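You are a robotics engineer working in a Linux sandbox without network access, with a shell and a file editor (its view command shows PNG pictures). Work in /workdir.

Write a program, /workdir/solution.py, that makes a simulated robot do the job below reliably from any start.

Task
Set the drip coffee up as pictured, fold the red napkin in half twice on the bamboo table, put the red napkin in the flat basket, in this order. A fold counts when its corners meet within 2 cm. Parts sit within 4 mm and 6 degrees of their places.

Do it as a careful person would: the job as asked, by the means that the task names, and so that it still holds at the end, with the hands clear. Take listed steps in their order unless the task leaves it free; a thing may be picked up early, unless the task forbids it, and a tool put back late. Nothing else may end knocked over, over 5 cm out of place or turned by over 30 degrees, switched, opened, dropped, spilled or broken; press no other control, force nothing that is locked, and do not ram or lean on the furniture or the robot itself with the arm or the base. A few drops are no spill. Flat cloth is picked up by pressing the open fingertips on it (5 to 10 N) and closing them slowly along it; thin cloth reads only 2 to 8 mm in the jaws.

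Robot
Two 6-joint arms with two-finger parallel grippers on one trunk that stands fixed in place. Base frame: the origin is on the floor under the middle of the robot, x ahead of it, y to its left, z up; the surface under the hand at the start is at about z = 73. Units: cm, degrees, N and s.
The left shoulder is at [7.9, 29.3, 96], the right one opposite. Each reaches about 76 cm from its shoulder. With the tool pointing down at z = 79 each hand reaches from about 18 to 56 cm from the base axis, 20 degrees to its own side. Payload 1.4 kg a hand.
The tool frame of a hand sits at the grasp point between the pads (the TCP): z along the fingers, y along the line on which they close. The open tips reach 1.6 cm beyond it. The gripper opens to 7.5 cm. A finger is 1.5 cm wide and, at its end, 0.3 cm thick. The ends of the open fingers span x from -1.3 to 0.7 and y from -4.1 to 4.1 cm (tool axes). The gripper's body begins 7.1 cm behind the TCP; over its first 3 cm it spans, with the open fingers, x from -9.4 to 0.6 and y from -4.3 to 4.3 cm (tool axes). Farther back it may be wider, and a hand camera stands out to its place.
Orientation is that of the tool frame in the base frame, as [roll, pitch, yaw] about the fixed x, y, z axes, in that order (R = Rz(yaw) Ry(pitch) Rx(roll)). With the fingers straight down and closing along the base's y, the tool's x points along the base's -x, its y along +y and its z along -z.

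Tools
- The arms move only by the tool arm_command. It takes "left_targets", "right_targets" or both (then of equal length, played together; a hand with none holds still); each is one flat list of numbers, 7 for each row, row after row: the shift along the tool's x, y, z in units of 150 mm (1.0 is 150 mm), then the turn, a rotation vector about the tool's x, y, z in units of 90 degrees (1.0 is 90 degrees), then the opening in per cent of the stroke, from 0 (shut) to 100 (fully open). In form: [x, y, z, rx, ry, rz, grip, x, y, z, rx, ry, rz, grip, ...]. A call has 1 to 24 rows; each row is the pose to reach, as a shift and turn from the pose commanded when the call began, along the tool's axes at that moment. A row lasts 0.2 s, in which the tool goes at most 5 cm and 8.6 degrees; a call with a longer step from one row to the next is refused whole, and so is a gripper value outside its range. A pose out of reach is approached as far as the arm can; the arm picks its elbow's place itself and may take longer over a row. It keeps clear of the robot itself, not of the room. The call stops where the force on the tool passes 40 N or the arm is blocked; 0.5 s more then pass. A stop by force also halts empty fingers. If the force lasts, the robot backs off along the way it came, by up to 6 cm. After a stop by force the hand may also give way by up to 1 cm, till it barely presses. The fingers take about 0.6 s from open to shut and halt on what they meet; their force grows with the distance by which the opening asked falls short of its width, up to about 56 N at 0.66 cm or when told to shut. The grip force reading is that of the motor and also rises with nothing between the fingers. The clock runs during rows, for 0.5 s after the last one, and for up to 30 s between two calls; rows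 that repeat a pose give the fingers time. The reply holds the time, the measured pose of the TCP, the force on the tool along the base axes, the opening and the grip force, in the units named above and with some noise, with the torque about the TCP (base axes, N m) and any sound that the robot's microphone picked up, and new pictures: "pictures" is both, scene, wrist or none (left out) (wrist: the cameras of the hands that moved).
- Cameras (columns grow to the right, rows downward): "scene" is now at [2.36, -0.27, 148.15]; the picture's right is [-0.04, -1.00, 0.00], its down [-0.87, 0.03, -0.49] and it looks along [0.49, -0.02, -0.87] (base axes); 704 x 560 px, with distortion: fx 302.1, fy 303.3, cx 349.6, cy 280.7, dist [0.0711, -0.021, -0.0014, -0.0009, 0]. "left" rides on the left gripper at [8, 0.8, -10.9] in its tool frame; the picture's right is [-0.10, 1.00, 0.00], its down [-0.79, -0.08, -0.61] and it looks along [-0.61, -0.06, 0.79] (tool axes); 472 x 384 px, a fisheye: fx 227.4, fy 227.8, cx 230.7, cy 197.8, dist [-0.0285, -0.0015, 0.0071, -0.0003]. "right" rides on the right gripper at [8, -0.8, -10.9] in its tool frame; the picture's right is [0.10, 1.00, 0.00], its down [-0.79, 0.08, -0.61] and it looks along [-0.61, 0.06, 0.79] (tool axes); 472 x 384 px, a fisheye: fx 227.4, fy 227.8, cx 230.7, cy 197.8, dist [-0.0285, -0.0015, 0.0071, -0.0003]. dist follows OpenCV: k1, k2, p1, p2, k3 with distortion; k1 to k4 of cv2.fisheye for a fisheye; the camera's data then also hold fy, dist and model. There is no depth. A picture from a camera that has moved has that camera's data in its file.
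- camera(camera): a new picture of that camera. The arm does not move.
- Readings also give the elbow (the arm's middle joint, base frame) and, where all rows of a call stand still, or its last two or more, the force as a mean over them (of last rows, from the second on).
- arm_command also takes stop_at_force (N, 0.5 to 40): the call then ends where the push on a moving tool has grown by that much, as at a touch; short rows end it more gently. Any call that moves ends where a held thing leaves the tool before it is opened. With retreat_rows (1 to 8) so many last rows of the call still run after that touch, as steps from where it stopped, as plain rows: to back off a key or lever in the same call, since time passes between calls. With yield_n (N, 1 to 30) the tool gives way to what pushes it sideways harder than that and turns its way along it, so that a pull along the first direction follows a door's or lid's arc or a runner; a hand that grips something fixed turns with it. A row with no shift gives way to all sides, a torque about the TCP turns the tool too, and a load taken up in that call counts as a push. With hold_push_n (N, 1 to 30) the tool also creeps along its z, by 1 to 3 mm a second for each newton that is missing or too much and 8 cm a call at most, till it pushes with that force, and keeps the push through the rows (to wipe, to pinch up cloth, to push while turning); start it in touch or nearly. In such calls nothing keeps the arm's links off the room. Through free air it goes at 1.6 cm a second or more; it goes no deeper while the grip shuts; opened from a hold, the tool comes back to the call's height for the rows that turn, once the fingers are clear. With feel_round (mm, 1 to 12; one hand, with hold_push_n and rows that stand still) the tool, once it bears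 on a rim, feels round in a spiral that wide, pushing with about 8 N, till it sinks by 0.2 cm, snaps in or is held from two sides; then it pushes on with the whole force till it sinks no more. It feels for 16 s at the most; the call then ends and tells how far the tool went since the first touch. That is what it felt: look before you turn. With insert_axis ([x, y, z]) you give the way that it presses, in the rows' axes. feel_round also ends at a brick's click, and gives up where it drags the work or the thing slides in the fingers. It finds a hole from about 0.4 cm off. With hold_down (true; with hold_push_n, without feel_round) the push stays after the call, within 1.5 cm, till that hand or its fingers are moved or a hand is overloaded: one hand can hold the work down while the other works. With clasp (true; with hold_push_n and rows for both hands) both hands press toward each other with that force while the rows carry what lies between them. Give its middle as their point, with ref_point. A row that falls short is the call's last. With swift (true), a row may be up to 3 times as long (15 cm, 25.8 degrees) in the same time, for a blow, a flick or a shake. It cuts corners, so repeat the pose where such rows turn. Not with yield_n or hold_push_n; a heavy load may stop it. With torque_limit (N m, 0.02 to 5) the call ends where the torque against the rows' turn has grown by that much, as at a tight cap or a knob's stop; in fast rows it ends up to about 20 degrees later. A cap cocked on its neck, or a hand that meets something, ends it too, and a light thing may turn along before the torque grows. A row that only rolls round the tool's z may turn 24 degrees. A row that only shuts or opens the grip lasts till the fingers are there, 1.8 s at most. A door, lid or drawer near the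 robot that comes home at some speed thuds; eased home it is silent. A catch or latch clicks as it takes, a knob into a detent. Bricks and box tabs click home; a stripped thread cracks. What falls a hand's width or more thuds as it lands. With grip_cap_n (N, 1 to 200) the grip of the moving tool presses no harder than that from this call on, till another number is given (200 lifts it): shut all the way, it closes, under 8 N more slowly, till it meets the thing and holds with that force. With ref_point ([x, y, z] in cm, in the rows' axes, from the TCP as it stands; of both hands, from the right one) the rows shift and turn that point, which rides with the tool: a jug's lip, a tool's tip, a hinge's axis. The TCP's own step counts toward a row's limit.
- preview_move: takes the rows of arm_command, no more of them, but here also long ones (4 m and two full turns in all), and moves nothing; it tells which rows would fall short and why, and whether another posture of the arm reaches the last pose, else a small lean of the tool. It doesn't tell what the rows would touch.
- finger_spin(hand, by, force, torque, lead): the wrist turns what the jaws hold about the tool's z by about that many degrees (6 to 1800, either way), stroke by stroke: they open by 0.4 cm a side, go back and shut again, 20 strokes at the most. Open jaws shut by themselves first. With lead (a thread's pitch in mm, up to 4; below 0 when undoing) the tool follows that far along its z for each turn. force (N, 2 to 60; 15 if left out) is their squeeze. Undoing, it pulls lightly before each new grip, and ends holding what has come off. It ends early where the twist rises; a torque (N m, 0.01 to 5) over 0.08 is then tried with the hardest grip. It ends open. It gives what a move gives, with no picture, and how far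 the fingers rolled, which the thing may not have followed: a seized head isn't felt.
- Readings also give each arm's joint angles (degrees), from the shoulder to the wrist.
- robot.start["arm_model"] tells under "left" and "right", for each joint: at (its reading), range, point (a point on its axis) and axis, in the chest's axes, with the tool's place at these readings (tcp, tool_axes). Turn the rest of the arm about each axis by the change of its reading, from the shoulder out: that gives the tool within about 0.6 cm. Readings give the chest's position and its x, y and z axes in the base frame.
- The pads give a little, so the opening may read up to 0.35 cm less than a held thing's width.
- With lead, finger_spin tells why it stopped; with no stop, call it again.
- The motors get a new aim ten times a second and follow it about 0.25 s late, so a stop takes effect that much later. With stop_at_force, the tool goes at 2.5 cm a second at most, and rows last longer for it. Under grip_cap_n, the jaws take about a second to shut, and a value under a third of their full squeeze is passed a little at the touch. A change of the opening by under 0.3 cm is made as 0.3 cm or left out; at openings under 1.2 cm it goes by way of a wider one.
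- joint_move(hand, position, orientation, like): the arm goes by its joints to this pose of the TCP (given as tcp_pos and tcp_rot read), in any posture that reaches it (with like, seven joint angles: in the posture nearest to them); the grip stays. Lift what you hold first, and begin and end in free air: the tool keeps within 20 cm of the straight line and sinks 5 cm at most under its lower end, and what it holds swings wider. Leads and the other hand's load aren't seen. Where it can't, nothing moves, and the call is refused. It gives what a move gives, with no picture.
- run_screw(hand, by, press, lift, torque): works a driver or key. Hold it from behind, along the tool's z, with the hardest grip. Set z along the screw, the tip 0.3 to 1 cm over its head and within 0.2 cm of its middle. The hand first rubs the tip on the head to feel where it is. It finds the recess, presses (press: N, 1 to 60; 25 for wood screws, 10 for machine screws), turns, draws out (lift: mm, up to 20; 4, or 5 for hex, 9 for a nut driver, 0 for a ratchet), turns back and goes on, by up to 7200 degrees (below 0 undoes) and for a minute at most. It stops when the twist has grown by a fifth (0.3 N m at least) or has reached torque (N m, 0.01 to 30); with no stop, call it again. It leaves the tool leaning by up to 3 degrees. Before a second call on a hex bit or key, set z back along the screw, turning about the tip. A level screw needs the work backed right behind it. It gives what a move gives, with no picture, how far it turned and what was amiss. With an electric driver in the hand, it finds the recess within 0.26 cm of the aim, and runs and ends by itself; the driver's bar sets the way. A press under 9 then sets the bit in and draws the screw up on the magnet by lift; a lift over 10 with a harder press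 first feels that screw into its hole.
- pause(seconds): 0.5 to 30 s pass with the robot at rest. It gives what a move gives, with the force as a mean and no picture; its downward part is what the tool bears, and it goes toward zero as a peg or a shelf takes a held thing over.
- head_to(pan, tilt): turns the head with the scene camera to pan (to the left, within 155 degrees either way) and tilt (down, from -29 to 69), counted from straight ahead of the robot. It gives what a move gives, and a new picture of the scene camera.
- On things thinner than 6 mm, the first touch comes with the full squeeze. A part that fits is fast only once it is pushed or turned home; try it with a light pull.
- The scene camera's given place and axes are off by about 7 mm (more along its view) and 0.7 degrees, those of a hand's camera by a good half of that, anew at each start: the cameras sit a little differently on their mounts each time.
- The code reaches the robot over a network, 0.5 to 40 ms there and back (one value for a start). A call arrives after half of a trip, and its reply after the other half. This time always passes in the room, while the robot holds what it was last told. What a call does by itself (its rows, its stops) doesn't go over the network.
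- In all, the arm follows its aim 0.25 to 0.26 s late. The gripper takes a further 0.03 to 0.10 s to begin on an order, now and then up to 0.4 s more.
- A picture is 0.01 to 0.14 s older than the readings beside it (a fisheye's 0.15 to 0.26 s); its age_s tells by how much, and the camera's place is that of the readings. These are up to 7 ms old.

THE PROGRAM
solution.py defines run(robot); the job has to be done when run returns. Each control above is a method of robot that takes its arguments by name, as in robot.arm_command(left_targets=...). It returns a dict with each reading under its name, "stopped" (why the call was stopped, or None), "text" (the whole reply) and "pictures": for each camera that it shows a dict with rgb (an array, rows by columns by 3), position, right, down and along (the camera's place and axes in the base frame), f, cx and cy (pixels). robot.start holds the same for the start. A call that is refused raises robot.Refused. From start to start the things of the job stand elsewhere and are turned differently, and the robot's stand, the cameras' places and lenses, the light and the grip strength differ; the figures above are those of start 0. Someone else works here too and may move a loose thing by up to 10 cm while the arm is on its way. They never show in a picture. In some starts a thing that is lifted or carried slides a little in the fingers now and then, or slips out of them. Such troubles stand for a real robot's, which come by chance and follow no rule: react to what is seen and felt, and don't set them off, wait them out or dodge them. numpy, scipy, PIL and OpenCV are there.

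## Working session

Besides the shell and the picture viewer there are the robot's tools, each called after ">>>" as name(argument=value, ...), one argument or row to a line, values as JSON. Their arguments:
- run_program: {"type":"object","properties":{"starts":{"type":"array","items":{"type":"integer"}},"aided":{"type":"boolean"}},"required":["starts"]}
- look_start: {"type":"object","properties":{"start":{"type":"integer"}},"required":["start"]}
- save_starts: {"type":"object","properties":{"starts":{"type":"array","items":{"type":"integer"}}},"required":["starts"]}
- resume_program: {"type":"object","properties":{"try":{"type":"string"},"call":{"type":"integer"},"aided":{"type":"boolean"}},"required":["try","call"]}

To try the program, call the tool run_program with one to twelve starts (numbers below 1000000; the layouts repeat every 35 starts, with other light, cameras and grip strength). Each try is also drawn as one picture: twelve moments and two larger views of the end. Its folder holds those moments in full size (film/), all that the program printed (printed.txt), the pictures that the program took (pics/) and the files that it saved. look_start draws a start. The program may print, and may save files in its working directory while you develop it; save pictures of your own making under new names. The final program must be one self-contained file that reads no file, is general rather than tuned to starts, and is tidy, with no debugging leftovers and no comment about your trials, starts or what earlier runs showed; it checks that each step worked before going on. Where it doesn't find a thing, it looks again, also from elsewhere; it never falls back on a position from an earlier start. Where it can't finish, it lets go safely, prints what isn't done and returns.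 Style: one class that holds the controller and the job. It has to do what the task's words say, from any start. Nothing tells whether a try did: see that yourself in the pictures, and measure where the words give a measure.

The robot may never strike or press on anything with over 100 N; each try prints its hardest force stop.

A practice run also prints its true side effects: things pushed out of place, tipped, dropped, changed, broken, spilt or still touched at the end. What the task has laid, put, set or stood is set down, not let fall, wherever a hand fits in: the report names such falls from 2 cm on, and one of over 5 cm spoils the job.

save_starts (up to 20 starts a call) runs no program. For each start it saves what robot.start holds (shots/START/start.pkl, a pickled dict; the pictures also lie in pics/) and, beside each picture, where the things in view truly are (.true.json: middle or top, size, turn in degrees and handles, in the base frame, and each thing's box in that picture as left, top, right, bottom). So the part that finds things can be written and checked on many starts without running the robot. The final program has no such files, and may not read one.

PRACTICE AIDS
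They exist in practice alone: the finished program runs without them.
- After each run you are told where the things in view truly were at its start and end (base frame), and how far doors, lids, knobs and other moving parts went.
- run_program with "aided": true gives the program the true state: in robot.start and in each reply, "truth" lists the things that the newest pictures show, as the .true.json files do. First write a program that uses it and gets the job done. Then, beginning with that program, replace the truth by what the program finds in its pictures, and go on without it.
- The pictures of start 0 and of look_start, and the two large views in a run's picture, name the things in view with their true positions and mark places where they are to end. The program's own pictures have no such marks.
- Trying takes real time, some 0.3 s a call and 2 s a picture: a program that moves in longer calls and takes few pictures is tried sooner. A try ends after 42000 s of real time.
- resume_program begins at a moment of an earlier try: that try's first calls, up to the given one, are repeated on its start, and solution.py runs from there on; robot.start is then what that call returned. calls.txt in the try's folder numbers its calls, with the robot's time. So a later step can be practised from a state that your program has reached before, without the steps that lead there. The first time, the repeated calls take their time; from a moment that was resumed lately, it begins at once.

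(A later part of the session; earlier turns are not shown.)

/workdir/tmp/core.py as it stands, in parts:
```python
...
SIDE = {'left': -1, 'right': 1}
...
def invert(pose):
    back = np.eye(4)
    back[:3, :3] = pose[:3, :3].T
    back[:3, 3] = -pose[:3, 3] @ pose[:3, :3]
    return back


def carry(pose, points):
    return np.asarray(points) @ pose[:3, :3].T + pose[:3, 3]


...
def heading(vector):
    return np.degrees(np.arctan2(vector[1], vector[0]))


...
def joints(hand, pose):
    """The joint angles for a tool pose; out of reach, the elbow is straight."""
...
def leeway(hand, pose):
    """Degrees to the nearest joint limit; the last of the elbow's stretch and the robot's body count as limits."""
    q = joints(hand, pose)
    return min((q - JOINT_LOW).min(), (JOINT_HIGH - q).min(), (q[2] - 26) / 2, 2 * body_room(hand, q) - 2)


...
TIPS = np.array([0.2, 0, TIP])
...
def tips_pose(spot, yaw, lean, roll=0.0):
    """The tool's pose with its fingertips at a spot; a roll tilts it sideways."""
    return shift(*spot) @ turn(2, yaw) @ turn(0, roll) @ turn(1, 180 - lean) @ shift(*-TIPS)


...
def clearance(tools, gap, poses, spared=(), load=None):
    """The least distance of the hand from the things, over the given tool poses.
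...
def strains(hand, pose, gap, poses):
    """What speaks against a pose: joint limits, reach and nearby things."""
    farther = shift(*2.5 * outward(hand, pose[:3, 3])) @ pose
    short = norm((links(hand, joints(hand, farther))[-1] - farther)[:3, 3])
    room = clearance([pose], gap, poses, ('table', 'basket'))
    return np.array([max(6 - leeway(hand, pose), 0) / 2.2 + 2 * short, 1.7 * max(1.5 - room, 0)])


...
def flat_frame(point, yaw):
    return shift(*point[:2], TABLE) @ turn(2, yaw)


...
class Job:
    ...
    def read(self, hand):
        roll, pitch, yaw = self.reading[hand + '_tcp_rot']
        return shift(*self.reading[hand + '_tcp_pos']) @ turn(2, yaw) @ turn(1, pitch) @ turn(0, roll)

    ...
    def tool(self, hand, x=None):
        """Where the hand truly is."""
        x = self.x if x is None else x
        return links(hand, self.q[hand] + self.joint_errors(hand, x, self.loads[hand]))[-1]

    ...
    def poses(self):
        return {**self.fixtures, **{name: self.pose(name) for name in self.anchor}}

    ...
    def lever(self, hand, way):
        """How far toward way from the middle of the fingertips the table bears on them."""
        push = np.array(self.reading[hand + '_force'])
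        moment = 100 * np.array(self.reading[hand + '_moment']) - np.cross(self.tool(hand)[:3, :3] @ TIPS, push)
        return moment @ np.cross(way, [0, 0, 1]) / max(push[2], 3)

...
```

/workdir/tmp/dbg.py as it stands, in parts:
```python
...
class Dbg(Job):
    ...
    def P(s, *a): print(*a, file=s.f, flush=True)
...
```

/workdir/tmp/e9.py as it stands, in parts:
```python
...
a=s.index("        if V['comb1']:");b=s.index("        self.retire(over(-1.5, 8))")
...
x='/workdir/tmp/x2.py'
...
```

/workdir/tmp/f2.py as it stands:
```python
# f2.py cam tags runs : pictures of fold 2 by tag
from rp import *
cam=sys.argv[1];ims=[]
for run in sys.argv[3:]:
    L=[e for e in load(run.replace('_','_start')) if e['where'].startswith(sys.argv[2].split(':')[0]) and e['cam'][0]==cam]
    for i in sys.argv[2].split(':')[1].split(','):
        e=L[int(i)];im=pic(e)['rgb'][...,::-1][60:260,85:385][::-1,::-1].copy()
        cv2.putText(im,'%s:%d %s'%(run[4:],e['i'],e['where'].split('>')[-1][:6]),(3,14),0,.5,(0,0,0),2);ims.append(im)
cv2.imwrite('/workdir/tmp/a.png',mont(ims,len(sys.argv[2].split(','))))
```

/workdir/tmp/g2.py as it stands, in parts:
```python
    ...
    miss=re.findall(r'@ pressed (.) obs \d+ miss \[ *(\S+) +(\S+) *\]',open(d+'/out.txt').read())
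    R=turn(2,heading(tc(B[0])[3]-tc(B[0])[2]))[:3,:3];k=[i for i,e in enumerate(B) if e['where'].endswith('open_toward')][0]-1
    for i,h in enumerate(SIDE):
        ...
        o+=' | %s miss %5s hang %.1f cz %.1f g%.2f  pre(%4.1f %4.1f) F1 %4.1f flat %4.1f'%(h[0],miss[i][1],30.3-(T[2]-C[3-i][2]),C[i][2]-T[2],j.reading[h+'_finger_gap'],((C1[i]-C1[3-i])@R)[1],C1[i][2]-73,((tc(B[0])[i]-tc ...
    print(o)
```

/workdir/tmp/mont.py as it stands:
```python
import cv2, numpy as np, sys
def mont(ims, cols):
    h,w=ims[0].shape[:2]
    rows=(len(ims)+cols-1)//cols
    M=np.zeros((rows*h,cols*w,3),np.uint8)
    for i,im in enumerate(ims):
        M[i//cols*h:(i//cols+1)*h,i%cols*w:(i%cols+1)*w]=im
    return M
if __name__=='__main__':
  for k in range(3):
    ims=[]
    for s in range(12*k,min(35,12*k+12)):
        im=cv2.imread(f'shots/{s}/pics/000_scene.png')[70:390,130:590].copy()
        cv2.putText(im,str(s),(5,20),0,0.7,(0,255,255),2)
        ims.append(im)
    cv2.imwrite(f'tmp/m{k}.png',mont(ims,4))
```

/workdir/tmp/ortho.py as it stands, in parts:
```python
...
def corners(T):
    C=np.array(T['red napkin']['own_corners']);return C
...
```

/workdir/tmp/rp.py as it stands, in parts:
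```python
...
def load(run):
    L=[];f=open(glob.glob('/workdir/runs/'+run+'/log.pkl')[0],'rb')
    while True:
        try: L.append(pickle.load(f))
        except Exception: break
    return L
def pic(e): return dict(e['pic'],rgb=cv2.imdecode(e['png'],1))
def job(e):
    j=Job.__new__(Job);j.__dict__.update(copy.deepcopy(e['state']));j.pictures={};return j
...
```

```bash
cd /workdir/tmp; sed -i "s/k=\[i for i,e in enumerate(B) if e\['where'\].endswith('open_toward')\]\[0\]-1/k=([i for i,e in enumerate(B) if e['where'].endswith('open_toward')]+[0])[0]-1/" g2.py; sed -i "s/print(o)/print(o,open(d+'\/out.txt').readline().strip()[:60].replace(' ','').replace(\"'\",''))/" g2.py; python3 g2.py 034 035 036
```

```text
612 | l miss    0. hang 4.5 cz 1.9 g0.17  pre(-5.9  3.9) F1 -1.4 flat -2.3 | r miss -0.07 hang 4.1 cz 0.4 g0.20  pre(-4.5  2.8) F1 -2.4 flat -1.8 {low2:5,over2:-1.2,thick:0.25,coffee:0,stop
616 | l miss  0.06 hang 4.0 cz 1.1 g0.20  pre(-4.9  3.0) F1 -1.6 flat -0.1 | r miss -0.02 hang 3.7 cz -0.4 g0.16  pre(-3.8  3.2) F1 -1.3 flat  0.7 {low2:2.5,fore2:1,over2:-0.4,coffee:0,stop
621 | l miss  0.02 hang 4.3 cz 1.6 g0.21  pre(-5.7  3.5) F1 -1.6 flat -1.6 | r miss  0.11 hang 2.5 cz 1.5 g0.07  pre(-3.9  4.8) F1 -0.9 flat -0.3 {low2:5,over2:-1.2,order2:[[right],[left]],
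628 | l miss -0.03 hang 4.2 cz 1.3 g0.20  pre(-5.7  3.1) F1  0.3 flat  0.2 | r miss  0.16 hang 3.6 cz -0.9 g0.20  pre(-4.3  2.9) F1 -0.9 flat -0.6 {thick:0.25,fore2:1,coffee:0,stop:2}
631 | l miss  0.02 hang 4.0 cz 1.3 g0.19  pre(-5.5  3.1) F1 -1.0 flat -0.6 | r miss  0.14 hang 4.4 cz -0.5 g0.19  pre(-3.9  2.9) F1 -1.4 flat -0.0 {coffee:0,stop:2}
636 | l miss  -0.2 hang 5.5 cz 2.7 g0.19  pre(-5.5  2.7) F1 -2.7 flat -1.6 | r miss  0.07 hang 2.9 cz -0.6 g0.19  pre(-4.0  3.2) F1  0.2 flat -9.3 {low2:5,over2:-1.2,coffee:0,stop:2}
639 | l miss  0.13 hang 3.8 cz 1.1 g0.20  pre(-5.7  3.3) F1  0.1 flat  0.2 | r miss  0.01 hang 3.9 cz -0.7 g0.16  pre(-4.4  2.5) F1 -2.3 flat -2.0 {coffee:0,stop:2}
642 | l miss -0.03 hang 3.5 cz 0.6 g0.18  pre(-5.2  3.3) F1  0.1 flat  0.3 | r miss  0.03 hang 4.5 cz -0.3 g0.18  pre(-3.9  3.0) F1 -0.8 flat -0.9 {order2:[[right],[left]],coffee:0,stop:2}
666 | l miss -0.08 hang 3.5 cz 0.5 g0.19  pre(-5.1  3.4) F1 -0.9 flat -0.7 | r miss -0.09 hang 3.6 cz -0.6 g0.19  pre(-3.7  2.7) F1 -1.5 flat -0.7 {low2:6.5,over2:-2.1}
668 | l miss -0.08 hang 3.9 cz 1.0 g0.18  pre(-5.5  3.9) F1 -0.1 flat  0.5 | r miss -0.09 hang 4.0 cz -0.6 g0.20  pre(-3.7  2.9) F1  0.0 flat  0.8 {low2:6.5,over2:-2.1,inset3:6.5}
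671 | l miss -0.06 hang 2.7 cz -0.1 g0.19  pre(-5.4  2.9) F1 -1.2 flat -0.9 | r miss -0.12 hang 3.9 cz -0.4 g0.19  pre(-3.9  2.8) F1 -0.9 flat -0.1 {low2:6.5,over2:-2.1}
672 | l miss -0.06 hang 5.0 cz 1.7 g0.18  pre(-2.4  2.9) F1 -0.2 flat -0.4 | r miss  0.09 hang 3.4 cz -0.5 g0.20  pre(-3.3  2.8) F1 -1.4 flat -1.2 {inset3:6.5}
674 | l miss -0.01 hang 3.9 cz 1.2 g0.19  pre(-9.3  3.7) F1 -4.2 flat -4.2 | r miss   -0. hang 4.2 cz -0.6 g0.19  pre(-4.5  3.1) F1 -2.0 flat -1.8 {low2:6.5,over2:-2.1,inset3:6.5}
675 | l miss  0.15 hang 4.0 cz 1.3 g0.21  pre(-5.7  3.4) F1 -1.0 flat -0.8 | r miss -0.03 hang 4.4 cz -1.0 g0.19  pre(-4.0  2.8) F1 -1.7 flat -0.9 {}
700 | l miss -0.08 hang 2.7 cz -0.3 g0.19  pre(-5.3  2.7) F1 -1.7 flat  0.2 | r miss  0.06 hang 3.5 cz -0.5 g0.19  pre(-3.8  2.7) F1 -1.1 flat -0.5 None
703 | l miss  0.01 hang 4.0 cz 1.3 g0.20  pre(-5.5  4.5) F1 -0.5 flat  1.8 | r miss -0.06 hang 3.6 cz -0.5 g0.20  pre(-3.4  2.8) F1  0.3 flat  0.6 None
705 | l miss -0.12 hang 4.3 cz 1.6 g0.19  pre(-5.4  4.3) F1 -0.8 flat -0.2 | r miss -0.03 hang 3.9 cz -0.7 g0.19  pre(-3.4  2.7) F1 -0.7 flat  0.6 None
708 | l miss  0.02 hang 3.6 cz 0.6 g0.19  pre(-4.6  3.0) F1 -1.5 flat -0.6 | r miss  0.09 hang 3.1 cz -0.4 g0.19  pre(-3.2  2.9) F1 -0.3 flat  0.3 None
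718 | l miss -0.17 hang 4.1 cz 1.5 g0.20  pre(-5.0  3.7) F1 -1.3 flat -0.1 | r miss  0.15 hang 2.8 cz -0.4 g0.18  pre(-3.4  2.8) F1 -0.7 flat  0.5 None
723 | l miss  0.02 hang 3.9 cz 1.4 g0.21  pre(-5.2  4.4) F1 -0.7 flat  0.5 | r miss    0. hang 3.2 cz -0.7 g0.19  pre(-3.1  2.5) F1 -0.3 flat  0.6 None
724 | l miss -0.07 hang 4.1 cz 1.4 g0.19  pre(-5.4  3.8) F1 -0.4 flat  0.5 | r miss  0.17 hang 4.0 cz -0.3 g0.19  pre(-3.4  3.0) F1 -0.0 flat  2.0 None
727 | l miss  0.13 hang 5.7 cz 2.9 g0.19  pre(-5.6  4.8) F1 -0.9 flat -0.6 | r miss -0.06 hang 2.9 cz -0.2 g0.19  pre(-3.5  2.9) F1 -0.8 flat  0.4 None
```

```bash
cd /workdir/tmp; cat > g3.py <<'EOF'
from rp import *
for run in sys.argv[1:]:
  for d in sorted(glob.glob('/workdir/runs/'+run+'*')):
    L=load(d.split('/')[-1]);A=[e for e in L if e['where'].startswith('first') and e['cam']!='scene'];B=[e for e in L if e['where'].startswith('second') and e['cam']!='scene']
    tc=lambda e:np.array(e['state']['truth']['red napkin']['own_corners'])
    o=d[-3:]
    for i,h in enumerate(SIDE):
        o+=' |'+h[0]
        for e in [x for x in A if x['cam']==h and x['where'].split('>')[-1] in('rise','lead')][:7:2]:
            j=job(e);T=j.tool(h);c=carry(invert(T),tc(e)[i])-TIPS;o+=' (L%.0f %.1f %.1f %.1f)'%(np.degrees(np.arcsin(T[2,0]*-1)),*c)
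        S=[e for e in B if e['where'].endswith('stroke') and e['cam']==h]
        if S: o+=' strz %.1f'%(carry(job(S[0]).tool(h),TIPS)[2]-73)
    print(o)
EOF
python3 g3.py 036; python3 f11.py -3,-1,0,1 036_700 036_703 036_723 036_724 036_727; cat f11.py
```

```text
700 |l (L7 -1.9 0.7 0.7) (L26 -1.9 1.7 0.7) (L22 -2.2 1.9 0.8) (L30 -1.3 1.9 0.6) strz 0.2 |r (L7 1.1 -0.3 -0.1) (L23 1.5 -0.0 -0.1) (L19 1.0 0.1 0.1) (L18 1.2 -0.1 0.2) strz 0.4
703 |l (L8 -2.6 0.1 0.3) (L39 -2.7 0.6 0.3) (L34 -3.0 0.9 0.4) (L31 -2.6 1.1 0.1) strz 0.0 |r (L7 0.6 -0.4 -0.1) (L28 1.0 0.4 0.2) (L24 0.6 0.5 0.2) (L28 0.7 0.3 0.1) strz 0.2
705 |l (L6 -1.2 -0.8 0.3) (L47 -1.8 -1.5 0.3) (L47 -1.4 -1.1 0.5) (L42 -2.7 -0.6 0.5) strz 0.2 |r (L7 2.0 -0.7 -0.4) (L36 0.5 -0.8 0.2) (L20 0.6 -0.8 -0.2) (L41 0.8 -1.1 0.3) strz 0.3
708 |l (L6 -1.2 0.1 0.1) (L23 -1.4 -1.0 0.3) (L25 -1.2 -0.9 0.2) (L20 -1.5 -0.8 0.2) strz 0.1 |r (L7 1.9 0.6 -0.3) (L16 1.6 -0.3 -0.2) (L18 1.6 -0.6 -0.2) (L11 1.4 -0.7 -0.1) strz 0.1
718 |l (L7 -2.1 0.1 0.3) (L48 -2.4 0.3 0.3) (L38 -2.4 0.3 0.4) (L40 -2.3 0.3 0.5) strz 0.1 |r (L20 0.8 -0.2 -0.6) (L40 1.0 0.2 -0.2) (L26 0.6 0.3 -0.3) (L43 0.7 0.0 -0.1) strz 0.3
723 |l (L7 -1.6 -0.6 0.0) (L37 -2.2 -2.1 0.5) (L33 -2.0 -2.0 0.3) (L28 -2.9 -1.7 0.1) strz -0.3 |r (L7 1.6 -0.6 -0.1) (L25 0.9 -0.1 0.3) (L22 0.7 -0.3 0.2) (L25 0.8 -0.6 0.5) strz 0.4
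724 |l (L7 -1.1 0.3 0.2) (L46 -1.4 -1.1 -0.2) (L46 -1.0 -0.7 -0.4) (L41 -1.3 -0.9 -0.1) strz 0.4 |r (L7 1.7 0.9 -0.2) (L33 1.6 0.1 -0.7) (L21 1.9 -0.2 -0.5) (L39 1.7 -0.2 -0.7) strz 0.3
727 |l (L7 -1.7 -1.6 -0.1) (L47 -3.3 -1.6 -0.2) (L47 -2.8 -1.7 0.2) (L46 -3.2 0.5 0.7) strz 0.7 |r (L7 1.1 -1.6 -0.4) (L32 -0.5 -0.5 0.4) (L21 -0.8 -0.4 0.2) (L46 -0.5 -1.1 1.0) strz 0.1
# f11.py offs runs : both wrist pictures round the release of fold 1 (0 = opened)
from rp import *
ims=[];offs=[int(v) for v in sys.argv[1].split(',')]
for run in sys.argv[2:]:
  LL=load(run.replace('_','_start'))
  for cam in 'lr':
    L=[e for e in LL if e['where'].startswith('first') and e['cam'][0]==cam]
    k=[i for i,e in enumerate(L) if 'open_t' in e['where']][0]
    for i in offs:
        e=L[min(k+i,len(L)-1)];im=pic(e)['rgb'][...,::-1][60:250,110:360][::-1,::-1].copy()
        im=np.clip(im*(170/np.quantile(im,.8)),0,255).astype('u1')
        cv2.putText(im,'%s%s:%d %s'%(run[4:],cam,e['i'],e['where'].split('>')[-1][:6]),(3,14),0,.5,(0,0,255),1);ims.append(im)
cv2.imwrite('/workdir/tmp/a.png',mont(ims,len(offs)*2))
```

View /workdir/tmp/a.png

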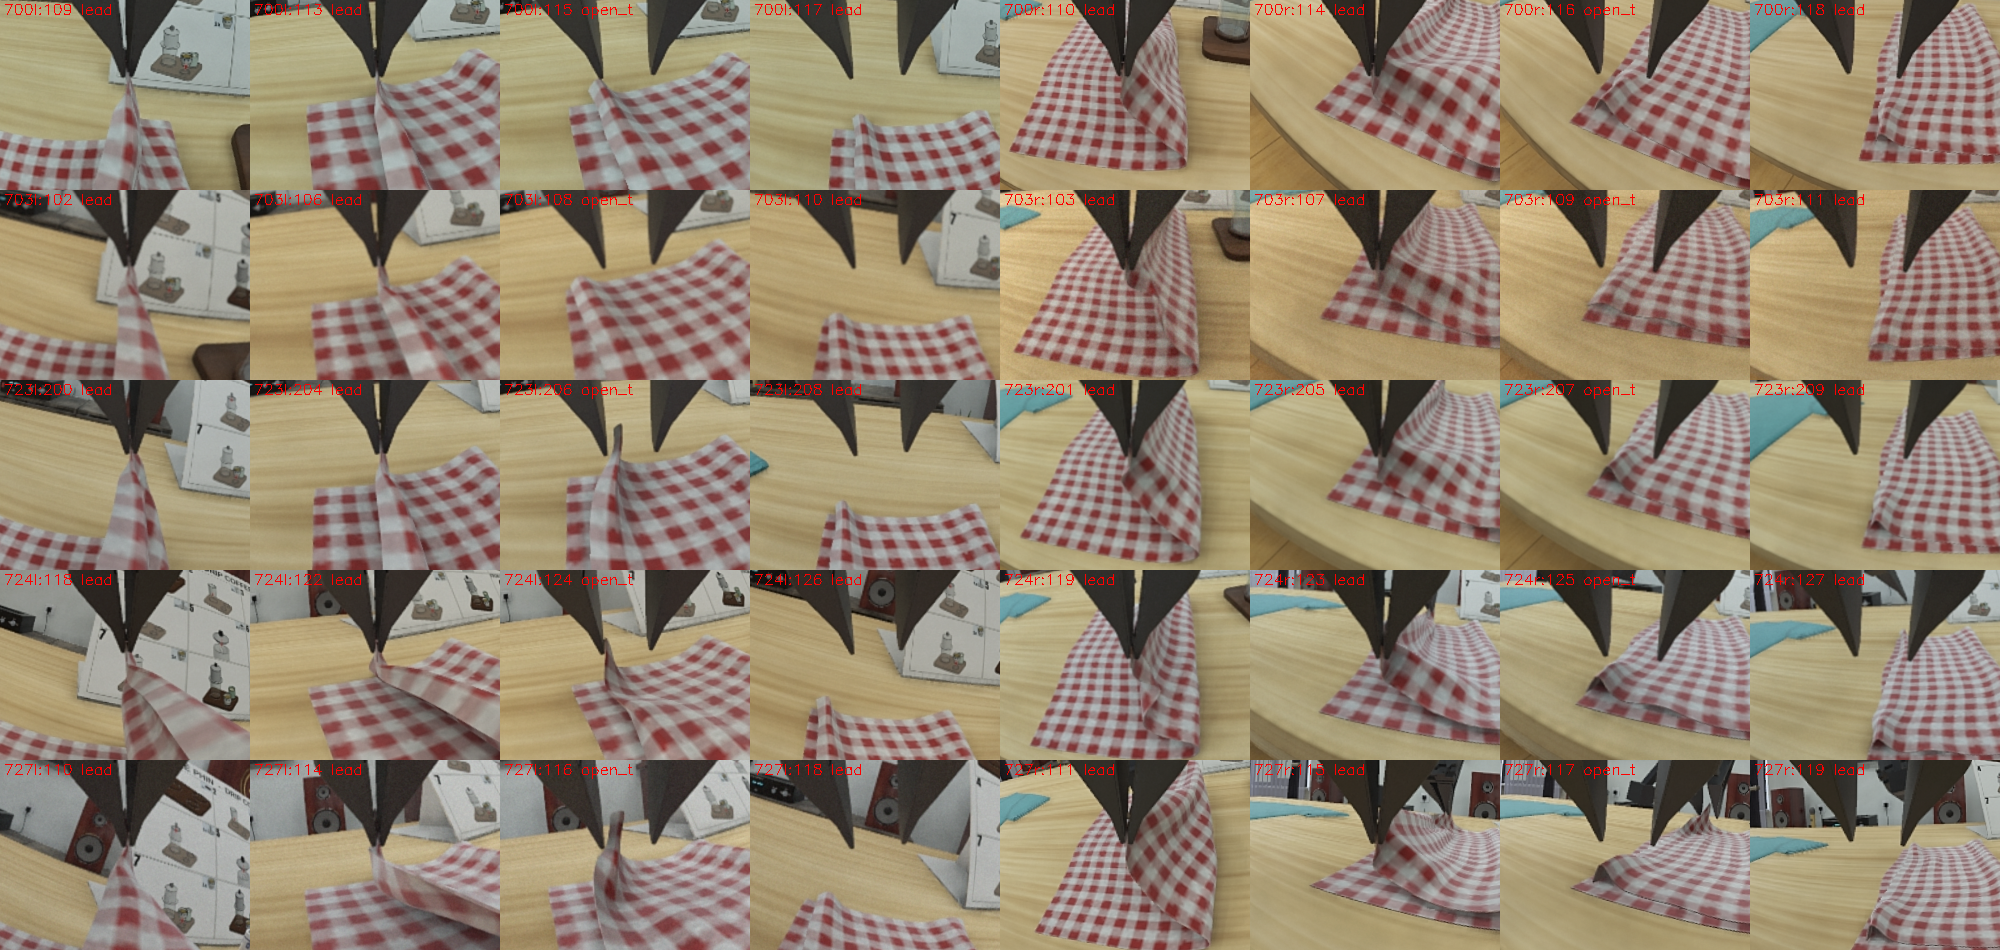

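```bash
cd /workdir/tmp; cat > g4.py <<'EOF'
# g4.py RUNs: every pinch: how far the hand went along the closing way, gap, levelling
from rp import *
import re
which=sys.argv[1]
for run in sys.argv[2:]:
  for d in sorted(glob.glob('/workdir/runs/'+run+'*')):
    L=load(d.split('/')[-1]);txt=open(d+'/out.txt').read();tc=lambda e:np.array(e['state']['truth']['red napkin']['own_corners'])
    for k,e in enumerate(L):
        if not(e['where'].startswith(tuple(which.split(','))) and e['where'].endswith('pressed')): continue
        h=e['cam'];n=[x for x in L[k+1:] if x['cam']==h];j0,j1=job(e),job(n[0]);T0,T1=j0.tool(h),j1.tool(h)
        w=T0[:3,1]*np.sign(T0[:3,1]@(np.array(e['state']['truth']['red napkin']['centre'])-T0[:3,3]))
        lv=lambda j:'%5.1f'%(j.lever(h,w));ro=lambda T:np.degrees(T[2,1])*np.sign(T[:3,1]@w)
        dC=tc(n[1])-tc(e)
        print(d[-3:],h[0],'lever',lv(j0),'F%.0f>%.0f'%(j0.reading[h+'_force'][2],j1.reading[h+'_force'][2]),'went %.1f'%((carry(T1,TIPS)-carry(T0,TIPS))@w),'roll %.1f>%.1f'%(ro(T0),ro(T1)),'z %.2f'%(carry(T1,TIPS)[2]-carry(T0,TIPS)[2]),'gap',job(n[1]).reading[h+'_finger_gap'],'corners 3,0,1,2 went',(dC@w)[[3,0,1,2]].round(1))
EOF
python3 g4.py stow,draw 035 036; sed -i "s/e\['where'\].startswith(sys.argv\[2\].split(':')\[0\])/e['where'].startswith(sys.argv[2].split(':')[0])/" f2.py; python3 f2.py r draw:2,3,4,5,6,10 036_700 036_703 036_705 036_708 036_718 036_724
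```

```text
666 r lever  -0.7 F7>7 went 2.5 roll 1.3>14.8 z 0.09 gap 0.48 corners 3,0,1,2 went [ 0.8  0.8 -0.7 -0.9]
668 r lever   0.7 F7>7 went 2.8 roll 1.8>14.9 z -0.03 gap 0.31 corners 3,0,1,2 went [ 0.8  0.9 -0.2 -0.4]
671 r lever  -0.2 F7>6 went 3.0 roll 2.3>16.4 z -0.02 gap 0.27 corners 3,0,1,2 went [ 1.   1.   0.2 -1.1]
672 r lever   0.0 F7>7 went 2.9 roll 1.9>16.1 z 0.01 gap 0.29 corners 3,0,1,2 went [ 0.5  0.1 -0.5 -0.1]
674 r lever  -0.9 F9>9 went 2.9 roll 1.6>15.3 z 0.02 gap 0.29 corners 3,0,1,2 went [0.9 1.  1.  0.1]
675 r lever  -0.2 F8>5 went 3.1 roll 1.6>16.0 z 0.19 gap 0.29 corners 3,0,1,2 went [ 0.8  0.1 -0.3 -0.9]
700 r lever  -0.2 F0>4 went 2.6 roll 3.8>17.4 z -0.31 gap 0.25 corners 3,0,1,2 went [3.3 3.4 2.9 1.4]
703 r lever  -2.1 F3>6 went 3.1 roll 4.1>18.1 z -0.29 gap 0.39 corners 3,0,1,2 went [3.2 2.8 3.3 2.5]
705 r lever  -0.6 F5>6 went 2.9 roll 1.8>16.0 z 0.05 gap 0.34 corners 3,0,1,2 went [1.  0.8 0.6 0.6]
708 r lever   1.9 F8>7 went 2.8 roll 1.3>15.3 z 0.08 gap 0.29 corners 3,0,1,2 went [2.1 2.4 2.3 0.9]
718 r lever   0.9 F0>2 went 2.9 roll 3.8>16.6 z 0.71 gap 0.23 corners 3,0,1,2 went [3.8 3.7 3.4 1.9]
723 r lever  -0.3 F7>7 went 2.7 roll 2.2>15.7 z -0.10 gap 0.37 corners 3,0,1,2 went [0.4 0.4 0.9 0.6]
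724 r lever   0.3 F8>7 went 3.0 roll 1.9>16.1 z 0.04 gap 0.29 corners 3,0,1,2 went [0.4 0.4 0.1 0.1]
727 r lever   1.3 F8>8 went 3.0 roll 1.6>15.7 z -0.08 gap 0.26 corners 3,0,1,2 went [ 1.5  1.5  1.1 -0.2]
```

View /workdir/tmp/a.png

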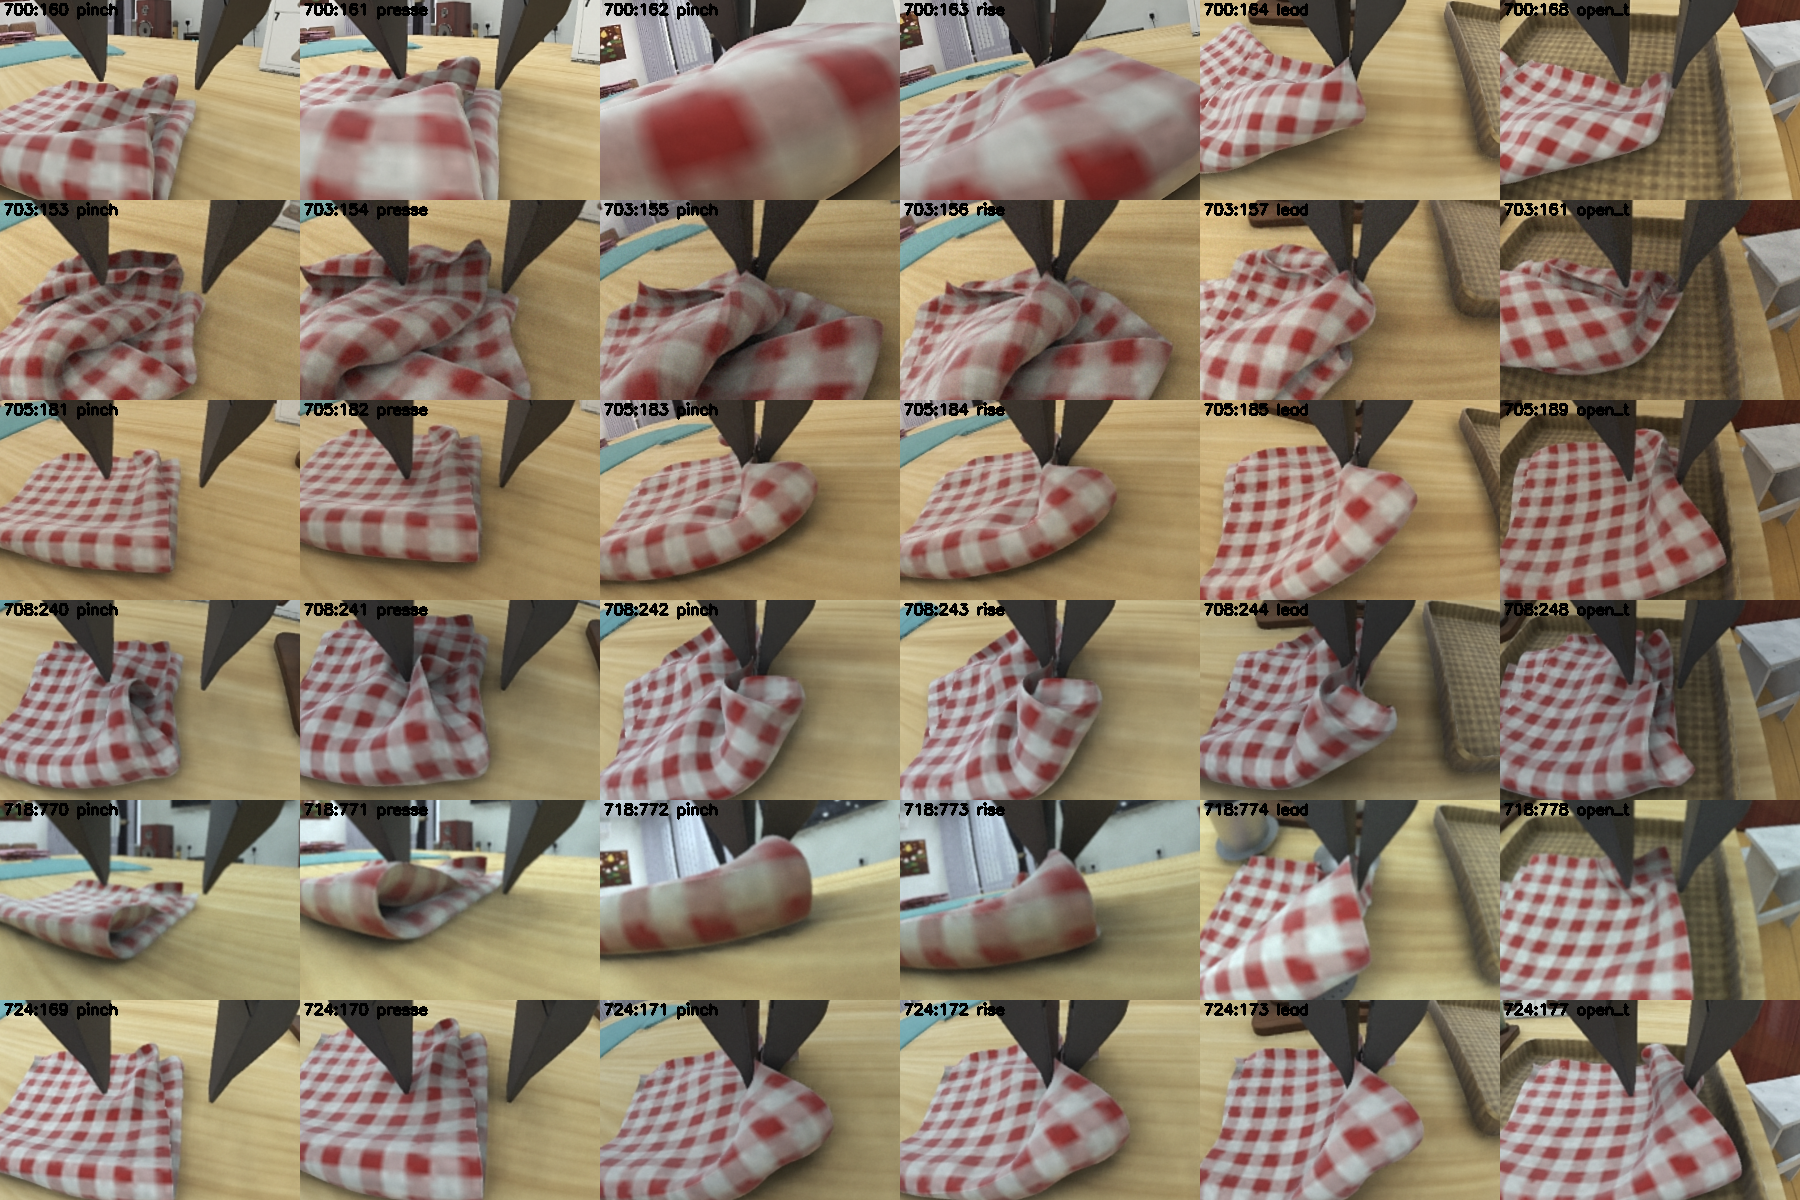

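```bash
cd /workdir/tmp; for s in 700 703 705 708 718 723 724 727; do echo -n "$s "; grep "@ pressed" ../runs/036_start$s/out.txt | sed 's/.*roll//' | tr '\n' ' '; echo; done
cat > g5.py <<'EOF'
from rp import *
for r in ('036_start700','036_start703','036_start718'):
    L=load(r);e=[x for x in L if x['where'].startswith('draw')][0];j=job(e);T=j.tool('right');P=j.poses()
    print(r,j.corners[:,:2].ravel(),T[:3,3],j.tilts)
    fr=flat_frame(j.corners[2],heading(j.corners[1]-j.corners[2])-90);spot=carry(fr,[1.5,7,0]);yaw=heading(fr[:2,0])-90
    for lean in (0,10,20,30,45):
        p=tips_pose(spot,yaw,lean);print(' ',lean,spot,'yaw %.0f'%yaw,strains('right',p,6.2,P),'lee %.1f'%leeway('right',p),joints('right',p).round(),{n:round(float(clearance([p],6.2,{n:P[n]})),1) for n in ('phin','tumbler','server')})
EOF
python3 g5.py
```

```text
700  1.9 [-0.01  7.33  0.  ]  1.2 [-0.01  7.34  0.  ]  1.1 [ 0. 13.  0.]  1.6 [-0.7  32.97  0.  ]  3.8 [ 6.06 40.59  0.  ] 
703  0.9 [0.12 7.37 0.  ]  1.1 [0.12 7.34 0.  ]  1.0 [ 0. 13.  0.]  1.2 [-0.86 21.91  0.  ]  4.1 [ 1.   22.13  0.  ] 
705  0.5 [-0.01  7.33  0.  ]  1.0 [-0.01  7.33  0.  ]  0.5 [ 0. 13.  0.]  1.4 [-0.71 25.55  0.  ]  1.8 [ 2.27 25.39  0.  ] 
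708  1.1 [-2.69  7.39  0.  ]  1.0 [-0.01  7.34  0.  ]  1.5 [ 1.7  12.35  0.  ]  1.4 [-1.11 25.84  0.  ]  1.3 [-0.01 10.4   0.  ] 
718  1.4 [0.04 7.41 0.  ]  1.3 [-3.99 18.92  0.  ]  1.7 [ 0. 13.  0.]  1.2 [-9.   28.37  0.  ]  3.8 [22.75 46.53  0.  ] 
723  1.5 [-0.01  7.32  0.  ]  0.6 [-0.01  7.32  0.  ]  2.0 [ 0. 13.  0.]  0.8 [-0.43 24.8   0.  ]  2.2 [ 1.32 21.45  0.  ] 
724  -0.2 [0.03 7.34 0.  ]  0.2 [0.03 7.34 0.  ]  1.4 [ 0. 13.  0.]  0.8 [-1.07 26.47  0.  ]  1.9 [ 0.53 16.01  0.  ] 
727  -1.6 [-0.01  7.33  0.  ]  1.2 [-0.01  7.33  0.  ]  -0.3 [ 0. 13.  0.]  1.3 [-0.73 31.09  0.  ]  1.6 [ 0.16 14.    0.  ] 
036_start700 [32.4 22.8 40.  10.6 52.4 18.  46.  28.8] [40.23 11.84 83.82] {'left': array([ 0., 10.,  0.]), 'right': array([ 4.75, 31.6 ,  0.  ])}
  0 [45.62 15.7  73.  ] yaw 31 [33.1  0. ] lee -6.1 [48. 88. 14. 79. 90. 17.] {'phin': 11.2, 'tumbler': 12.1, 'server': 9.9}
  10 [45.62 15.7  73.  ] yaw 31 [24.53  0.  ] lee -6.1 [49. 87. 14. 70. 93. 18.] {'phin': 11.1, 'tumbler': 12.0, 'server': 9.6}
  20 [45.62 15.7  73.  ] yaw 31 [15.91  0.  ] lee -6.1 [50. 87. 14. 60. 96. 18.] {'phin': 11.1, 'tumbler': 11.9, 'server': 9.3}
  30 [45.62 15.7  73.  ] yaw 31 [2. 0.] lee 7.7 [ 51.  75.  41.  35. 100.  17.] {'phin': 11.0, 'tumbler': 12.0, 'server': 9.0}
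  45 [45.62 15.7  73.  ] yaw 31 [0.   0.09] lee 24.6 [ 52.  62.  75.   0. 105.  16.] {'phin': 11.0, 'tumbler': 12.0, 'server': 8.6}
036_start703 [34.6 12.8 43.8  1.4 53.6  6.8 49.  18.6] [44.4   2.92 83.93] {'left': array([ 0., 10.,  0.]), 'right': array([ 0.27, 15.72,  0.  ])}
  0 [46.75  4.74 73.  ] yaw 29 [19.49  0.  ] lee -6.1 [40. 87. 14. 79. 90. 11.] {'phin': 11.2, 'tumbler': 12.0, 'server': 9.8}
  10 [46.75  4.74 73.  ] yaw 29 [10.67  0.  ] lee -6.1 [40. 87. 14. 70. 92. 11.] {'phin': 11.1, 'tumbler': 12.0, 'server': 9.9}
  20 [46.75  4.74 73.  ] yaw 29 [0. 0.] lee 17.6 [41. 64. 61. 36. 94. 11.] {'phin': 11.1, 'tumbler': 12.1, 'server': 10.0}
  30 [46.75  4.74 73.  ] yaw 29 [0. 0.] lee 27.6 [42. 55. 81. 14. 96. 11.] {'phin': 11.3, 'tumbler': 12.3, 'server': 10.1}
  45 [46.75  4.74 73.  ] yaw 29 [0.   0.09] lee 28.9 [ 43.  49. 102. -16. 100.  10.] {'phin': 12.0, 'tumbler': 12.9, 'server': 10.2}
036_start718 [39.2 29.4 44.2 15.6 57.2 19.  53.8 32.8] [41.28 13.25 83.71] {'left': array([-0., 10.,  0.]), 'right': array([17.24, 44.98,  0.  ])}
  0 [50.05 18.68 73.  ] yaw 15 [42.45  0.  ] lee -6.1 [46. 88. 14. 78. 90. 31.] {'phin': 14.1, 'tumbler': 13.9, 'server': 16.6}
  10 [50.05 18.68 73.  ] yaw 15 [34.82  0.  ] lee -6.1 [47. 87. 14. 71. 95. 32.] {'phin': 14.0, 'tumbler': 13.8, 'server': 16.8}
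  20 [50.05 18.68 73.  ] yaw 15 [27.23  0.  ] lee -6.1 [ 49.  87.  14.  62. 101.  33.] {'phin': 14.0, 'tumbler': 13.7, 'server': 17.1}
  30 [50.05 18.68 73.  ] yaw 15 [19.87  0.  ] lee -6.1 [ 50.  88.  14.  53. 107.  32.] {'phin': 14.0, 'tumbler': 13.8, 'server': 17.4}
  45 [50.05 18.68 73.  ] yaw 15 [6.75 0.09] lee 0.6 [ 53.  85.  27.  30. 116.  29.] {'phin': 14.0, 'tumbler': 13.8, 'server': 17.8}
```

```bash
cd /workdir/tmp; python3 g4.py second 036 | grep " l "; cat > g6.py <<'EOF'
# g6.py cam prefix idx runs : zoom on the fingertips
from rp import *
cam=sys.argv[1];ims=[]
for run in sys.argv[4:]:
    L=[e for e in load(run.replace('_','_start')) if e['where'].startswith(sys.argv[2]) and e['cam'][0]==cam]
    for i in sys.argv[3].split(','):
        e=L[int(i)];im=pic(e)['rgb'][...,::-1][90:230,150:320][::-1,::-1]
        im=cv2.resize(np.clip(im*(170/np.quantile(im,.8)),0,255).astype('u1'),None,fx=1.4,fy=1.4,interpolation=cv2.INTER_CUBIC)
        cv2.putText(im,'%s:%d %s'%(run[4:],e['i'],e['where'].split('>')[-1][:6]),(3,14),0,.5,(0,0,255),1);ims.append(im)
cv2.imwrite('/workdir/tmp/a.png',mont(ims,len(sys.argv[3].split(','))))
EOF
python3 g6.py l second 3,4,5,6,7,8,9 036_700 036_703 036_708 036_723 036_705 036_718 036_724 036_727
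```

```text
700 l lever   0.0 F9>9 went 2.2 roll 1.1>5.9 z 0.00 gap 0.19 corners 3,0,1,2 went [-0.7 -1.1  1.3  3.1]
703 l lever   1.7 F10>9 went 2.4 roll 1.0>6.0 z 0.04 gap 0.17 corners 3,0,1,2 went [-0.3 -0.6  1.2  2.7]
705 l lever   1.0 F9>7 went 2.6 roll 0.5>6.0 z -0.02 gap 0.2 corners 3,0,1,2 went [-0.8 -0.5  1.6  2.6]
708 l lever   0.6 F10>9 went 2.3 roll 1.5>6.2 z 0.02 gap 0.2 corners 3,0,1,2 went [-0.5 -0.3  1.2  2.7]
718 l lever   1.5 F9>9 went 2.5 roll 1.7>6.8 z 0.03 gap 0.23 corners 3,0,1,2 went [-0.5 -0.6  1.4  3. ]
723 l lever  -1.2 F7>10 went 2.5 roll 2.0>7.3 z -0.00 gap 0.19 corners 3,0,1,2 went [-0.7 -0.6  1.5  3.1]
724 l lever   1.7 F8>10 went 2.7 roll 1.4>7.1 z 0.05 gap 0.21 corners 3,0,1,2 went [-0.5 -0.5  1.3  2.7]
727 l lever   1.6 F10>8 went 3.0 roll -0.3>5.7 z -0.03 gap 0.22 corners 3,0,1,2 went [-0.2 -0.1  1.7  2.2]
```

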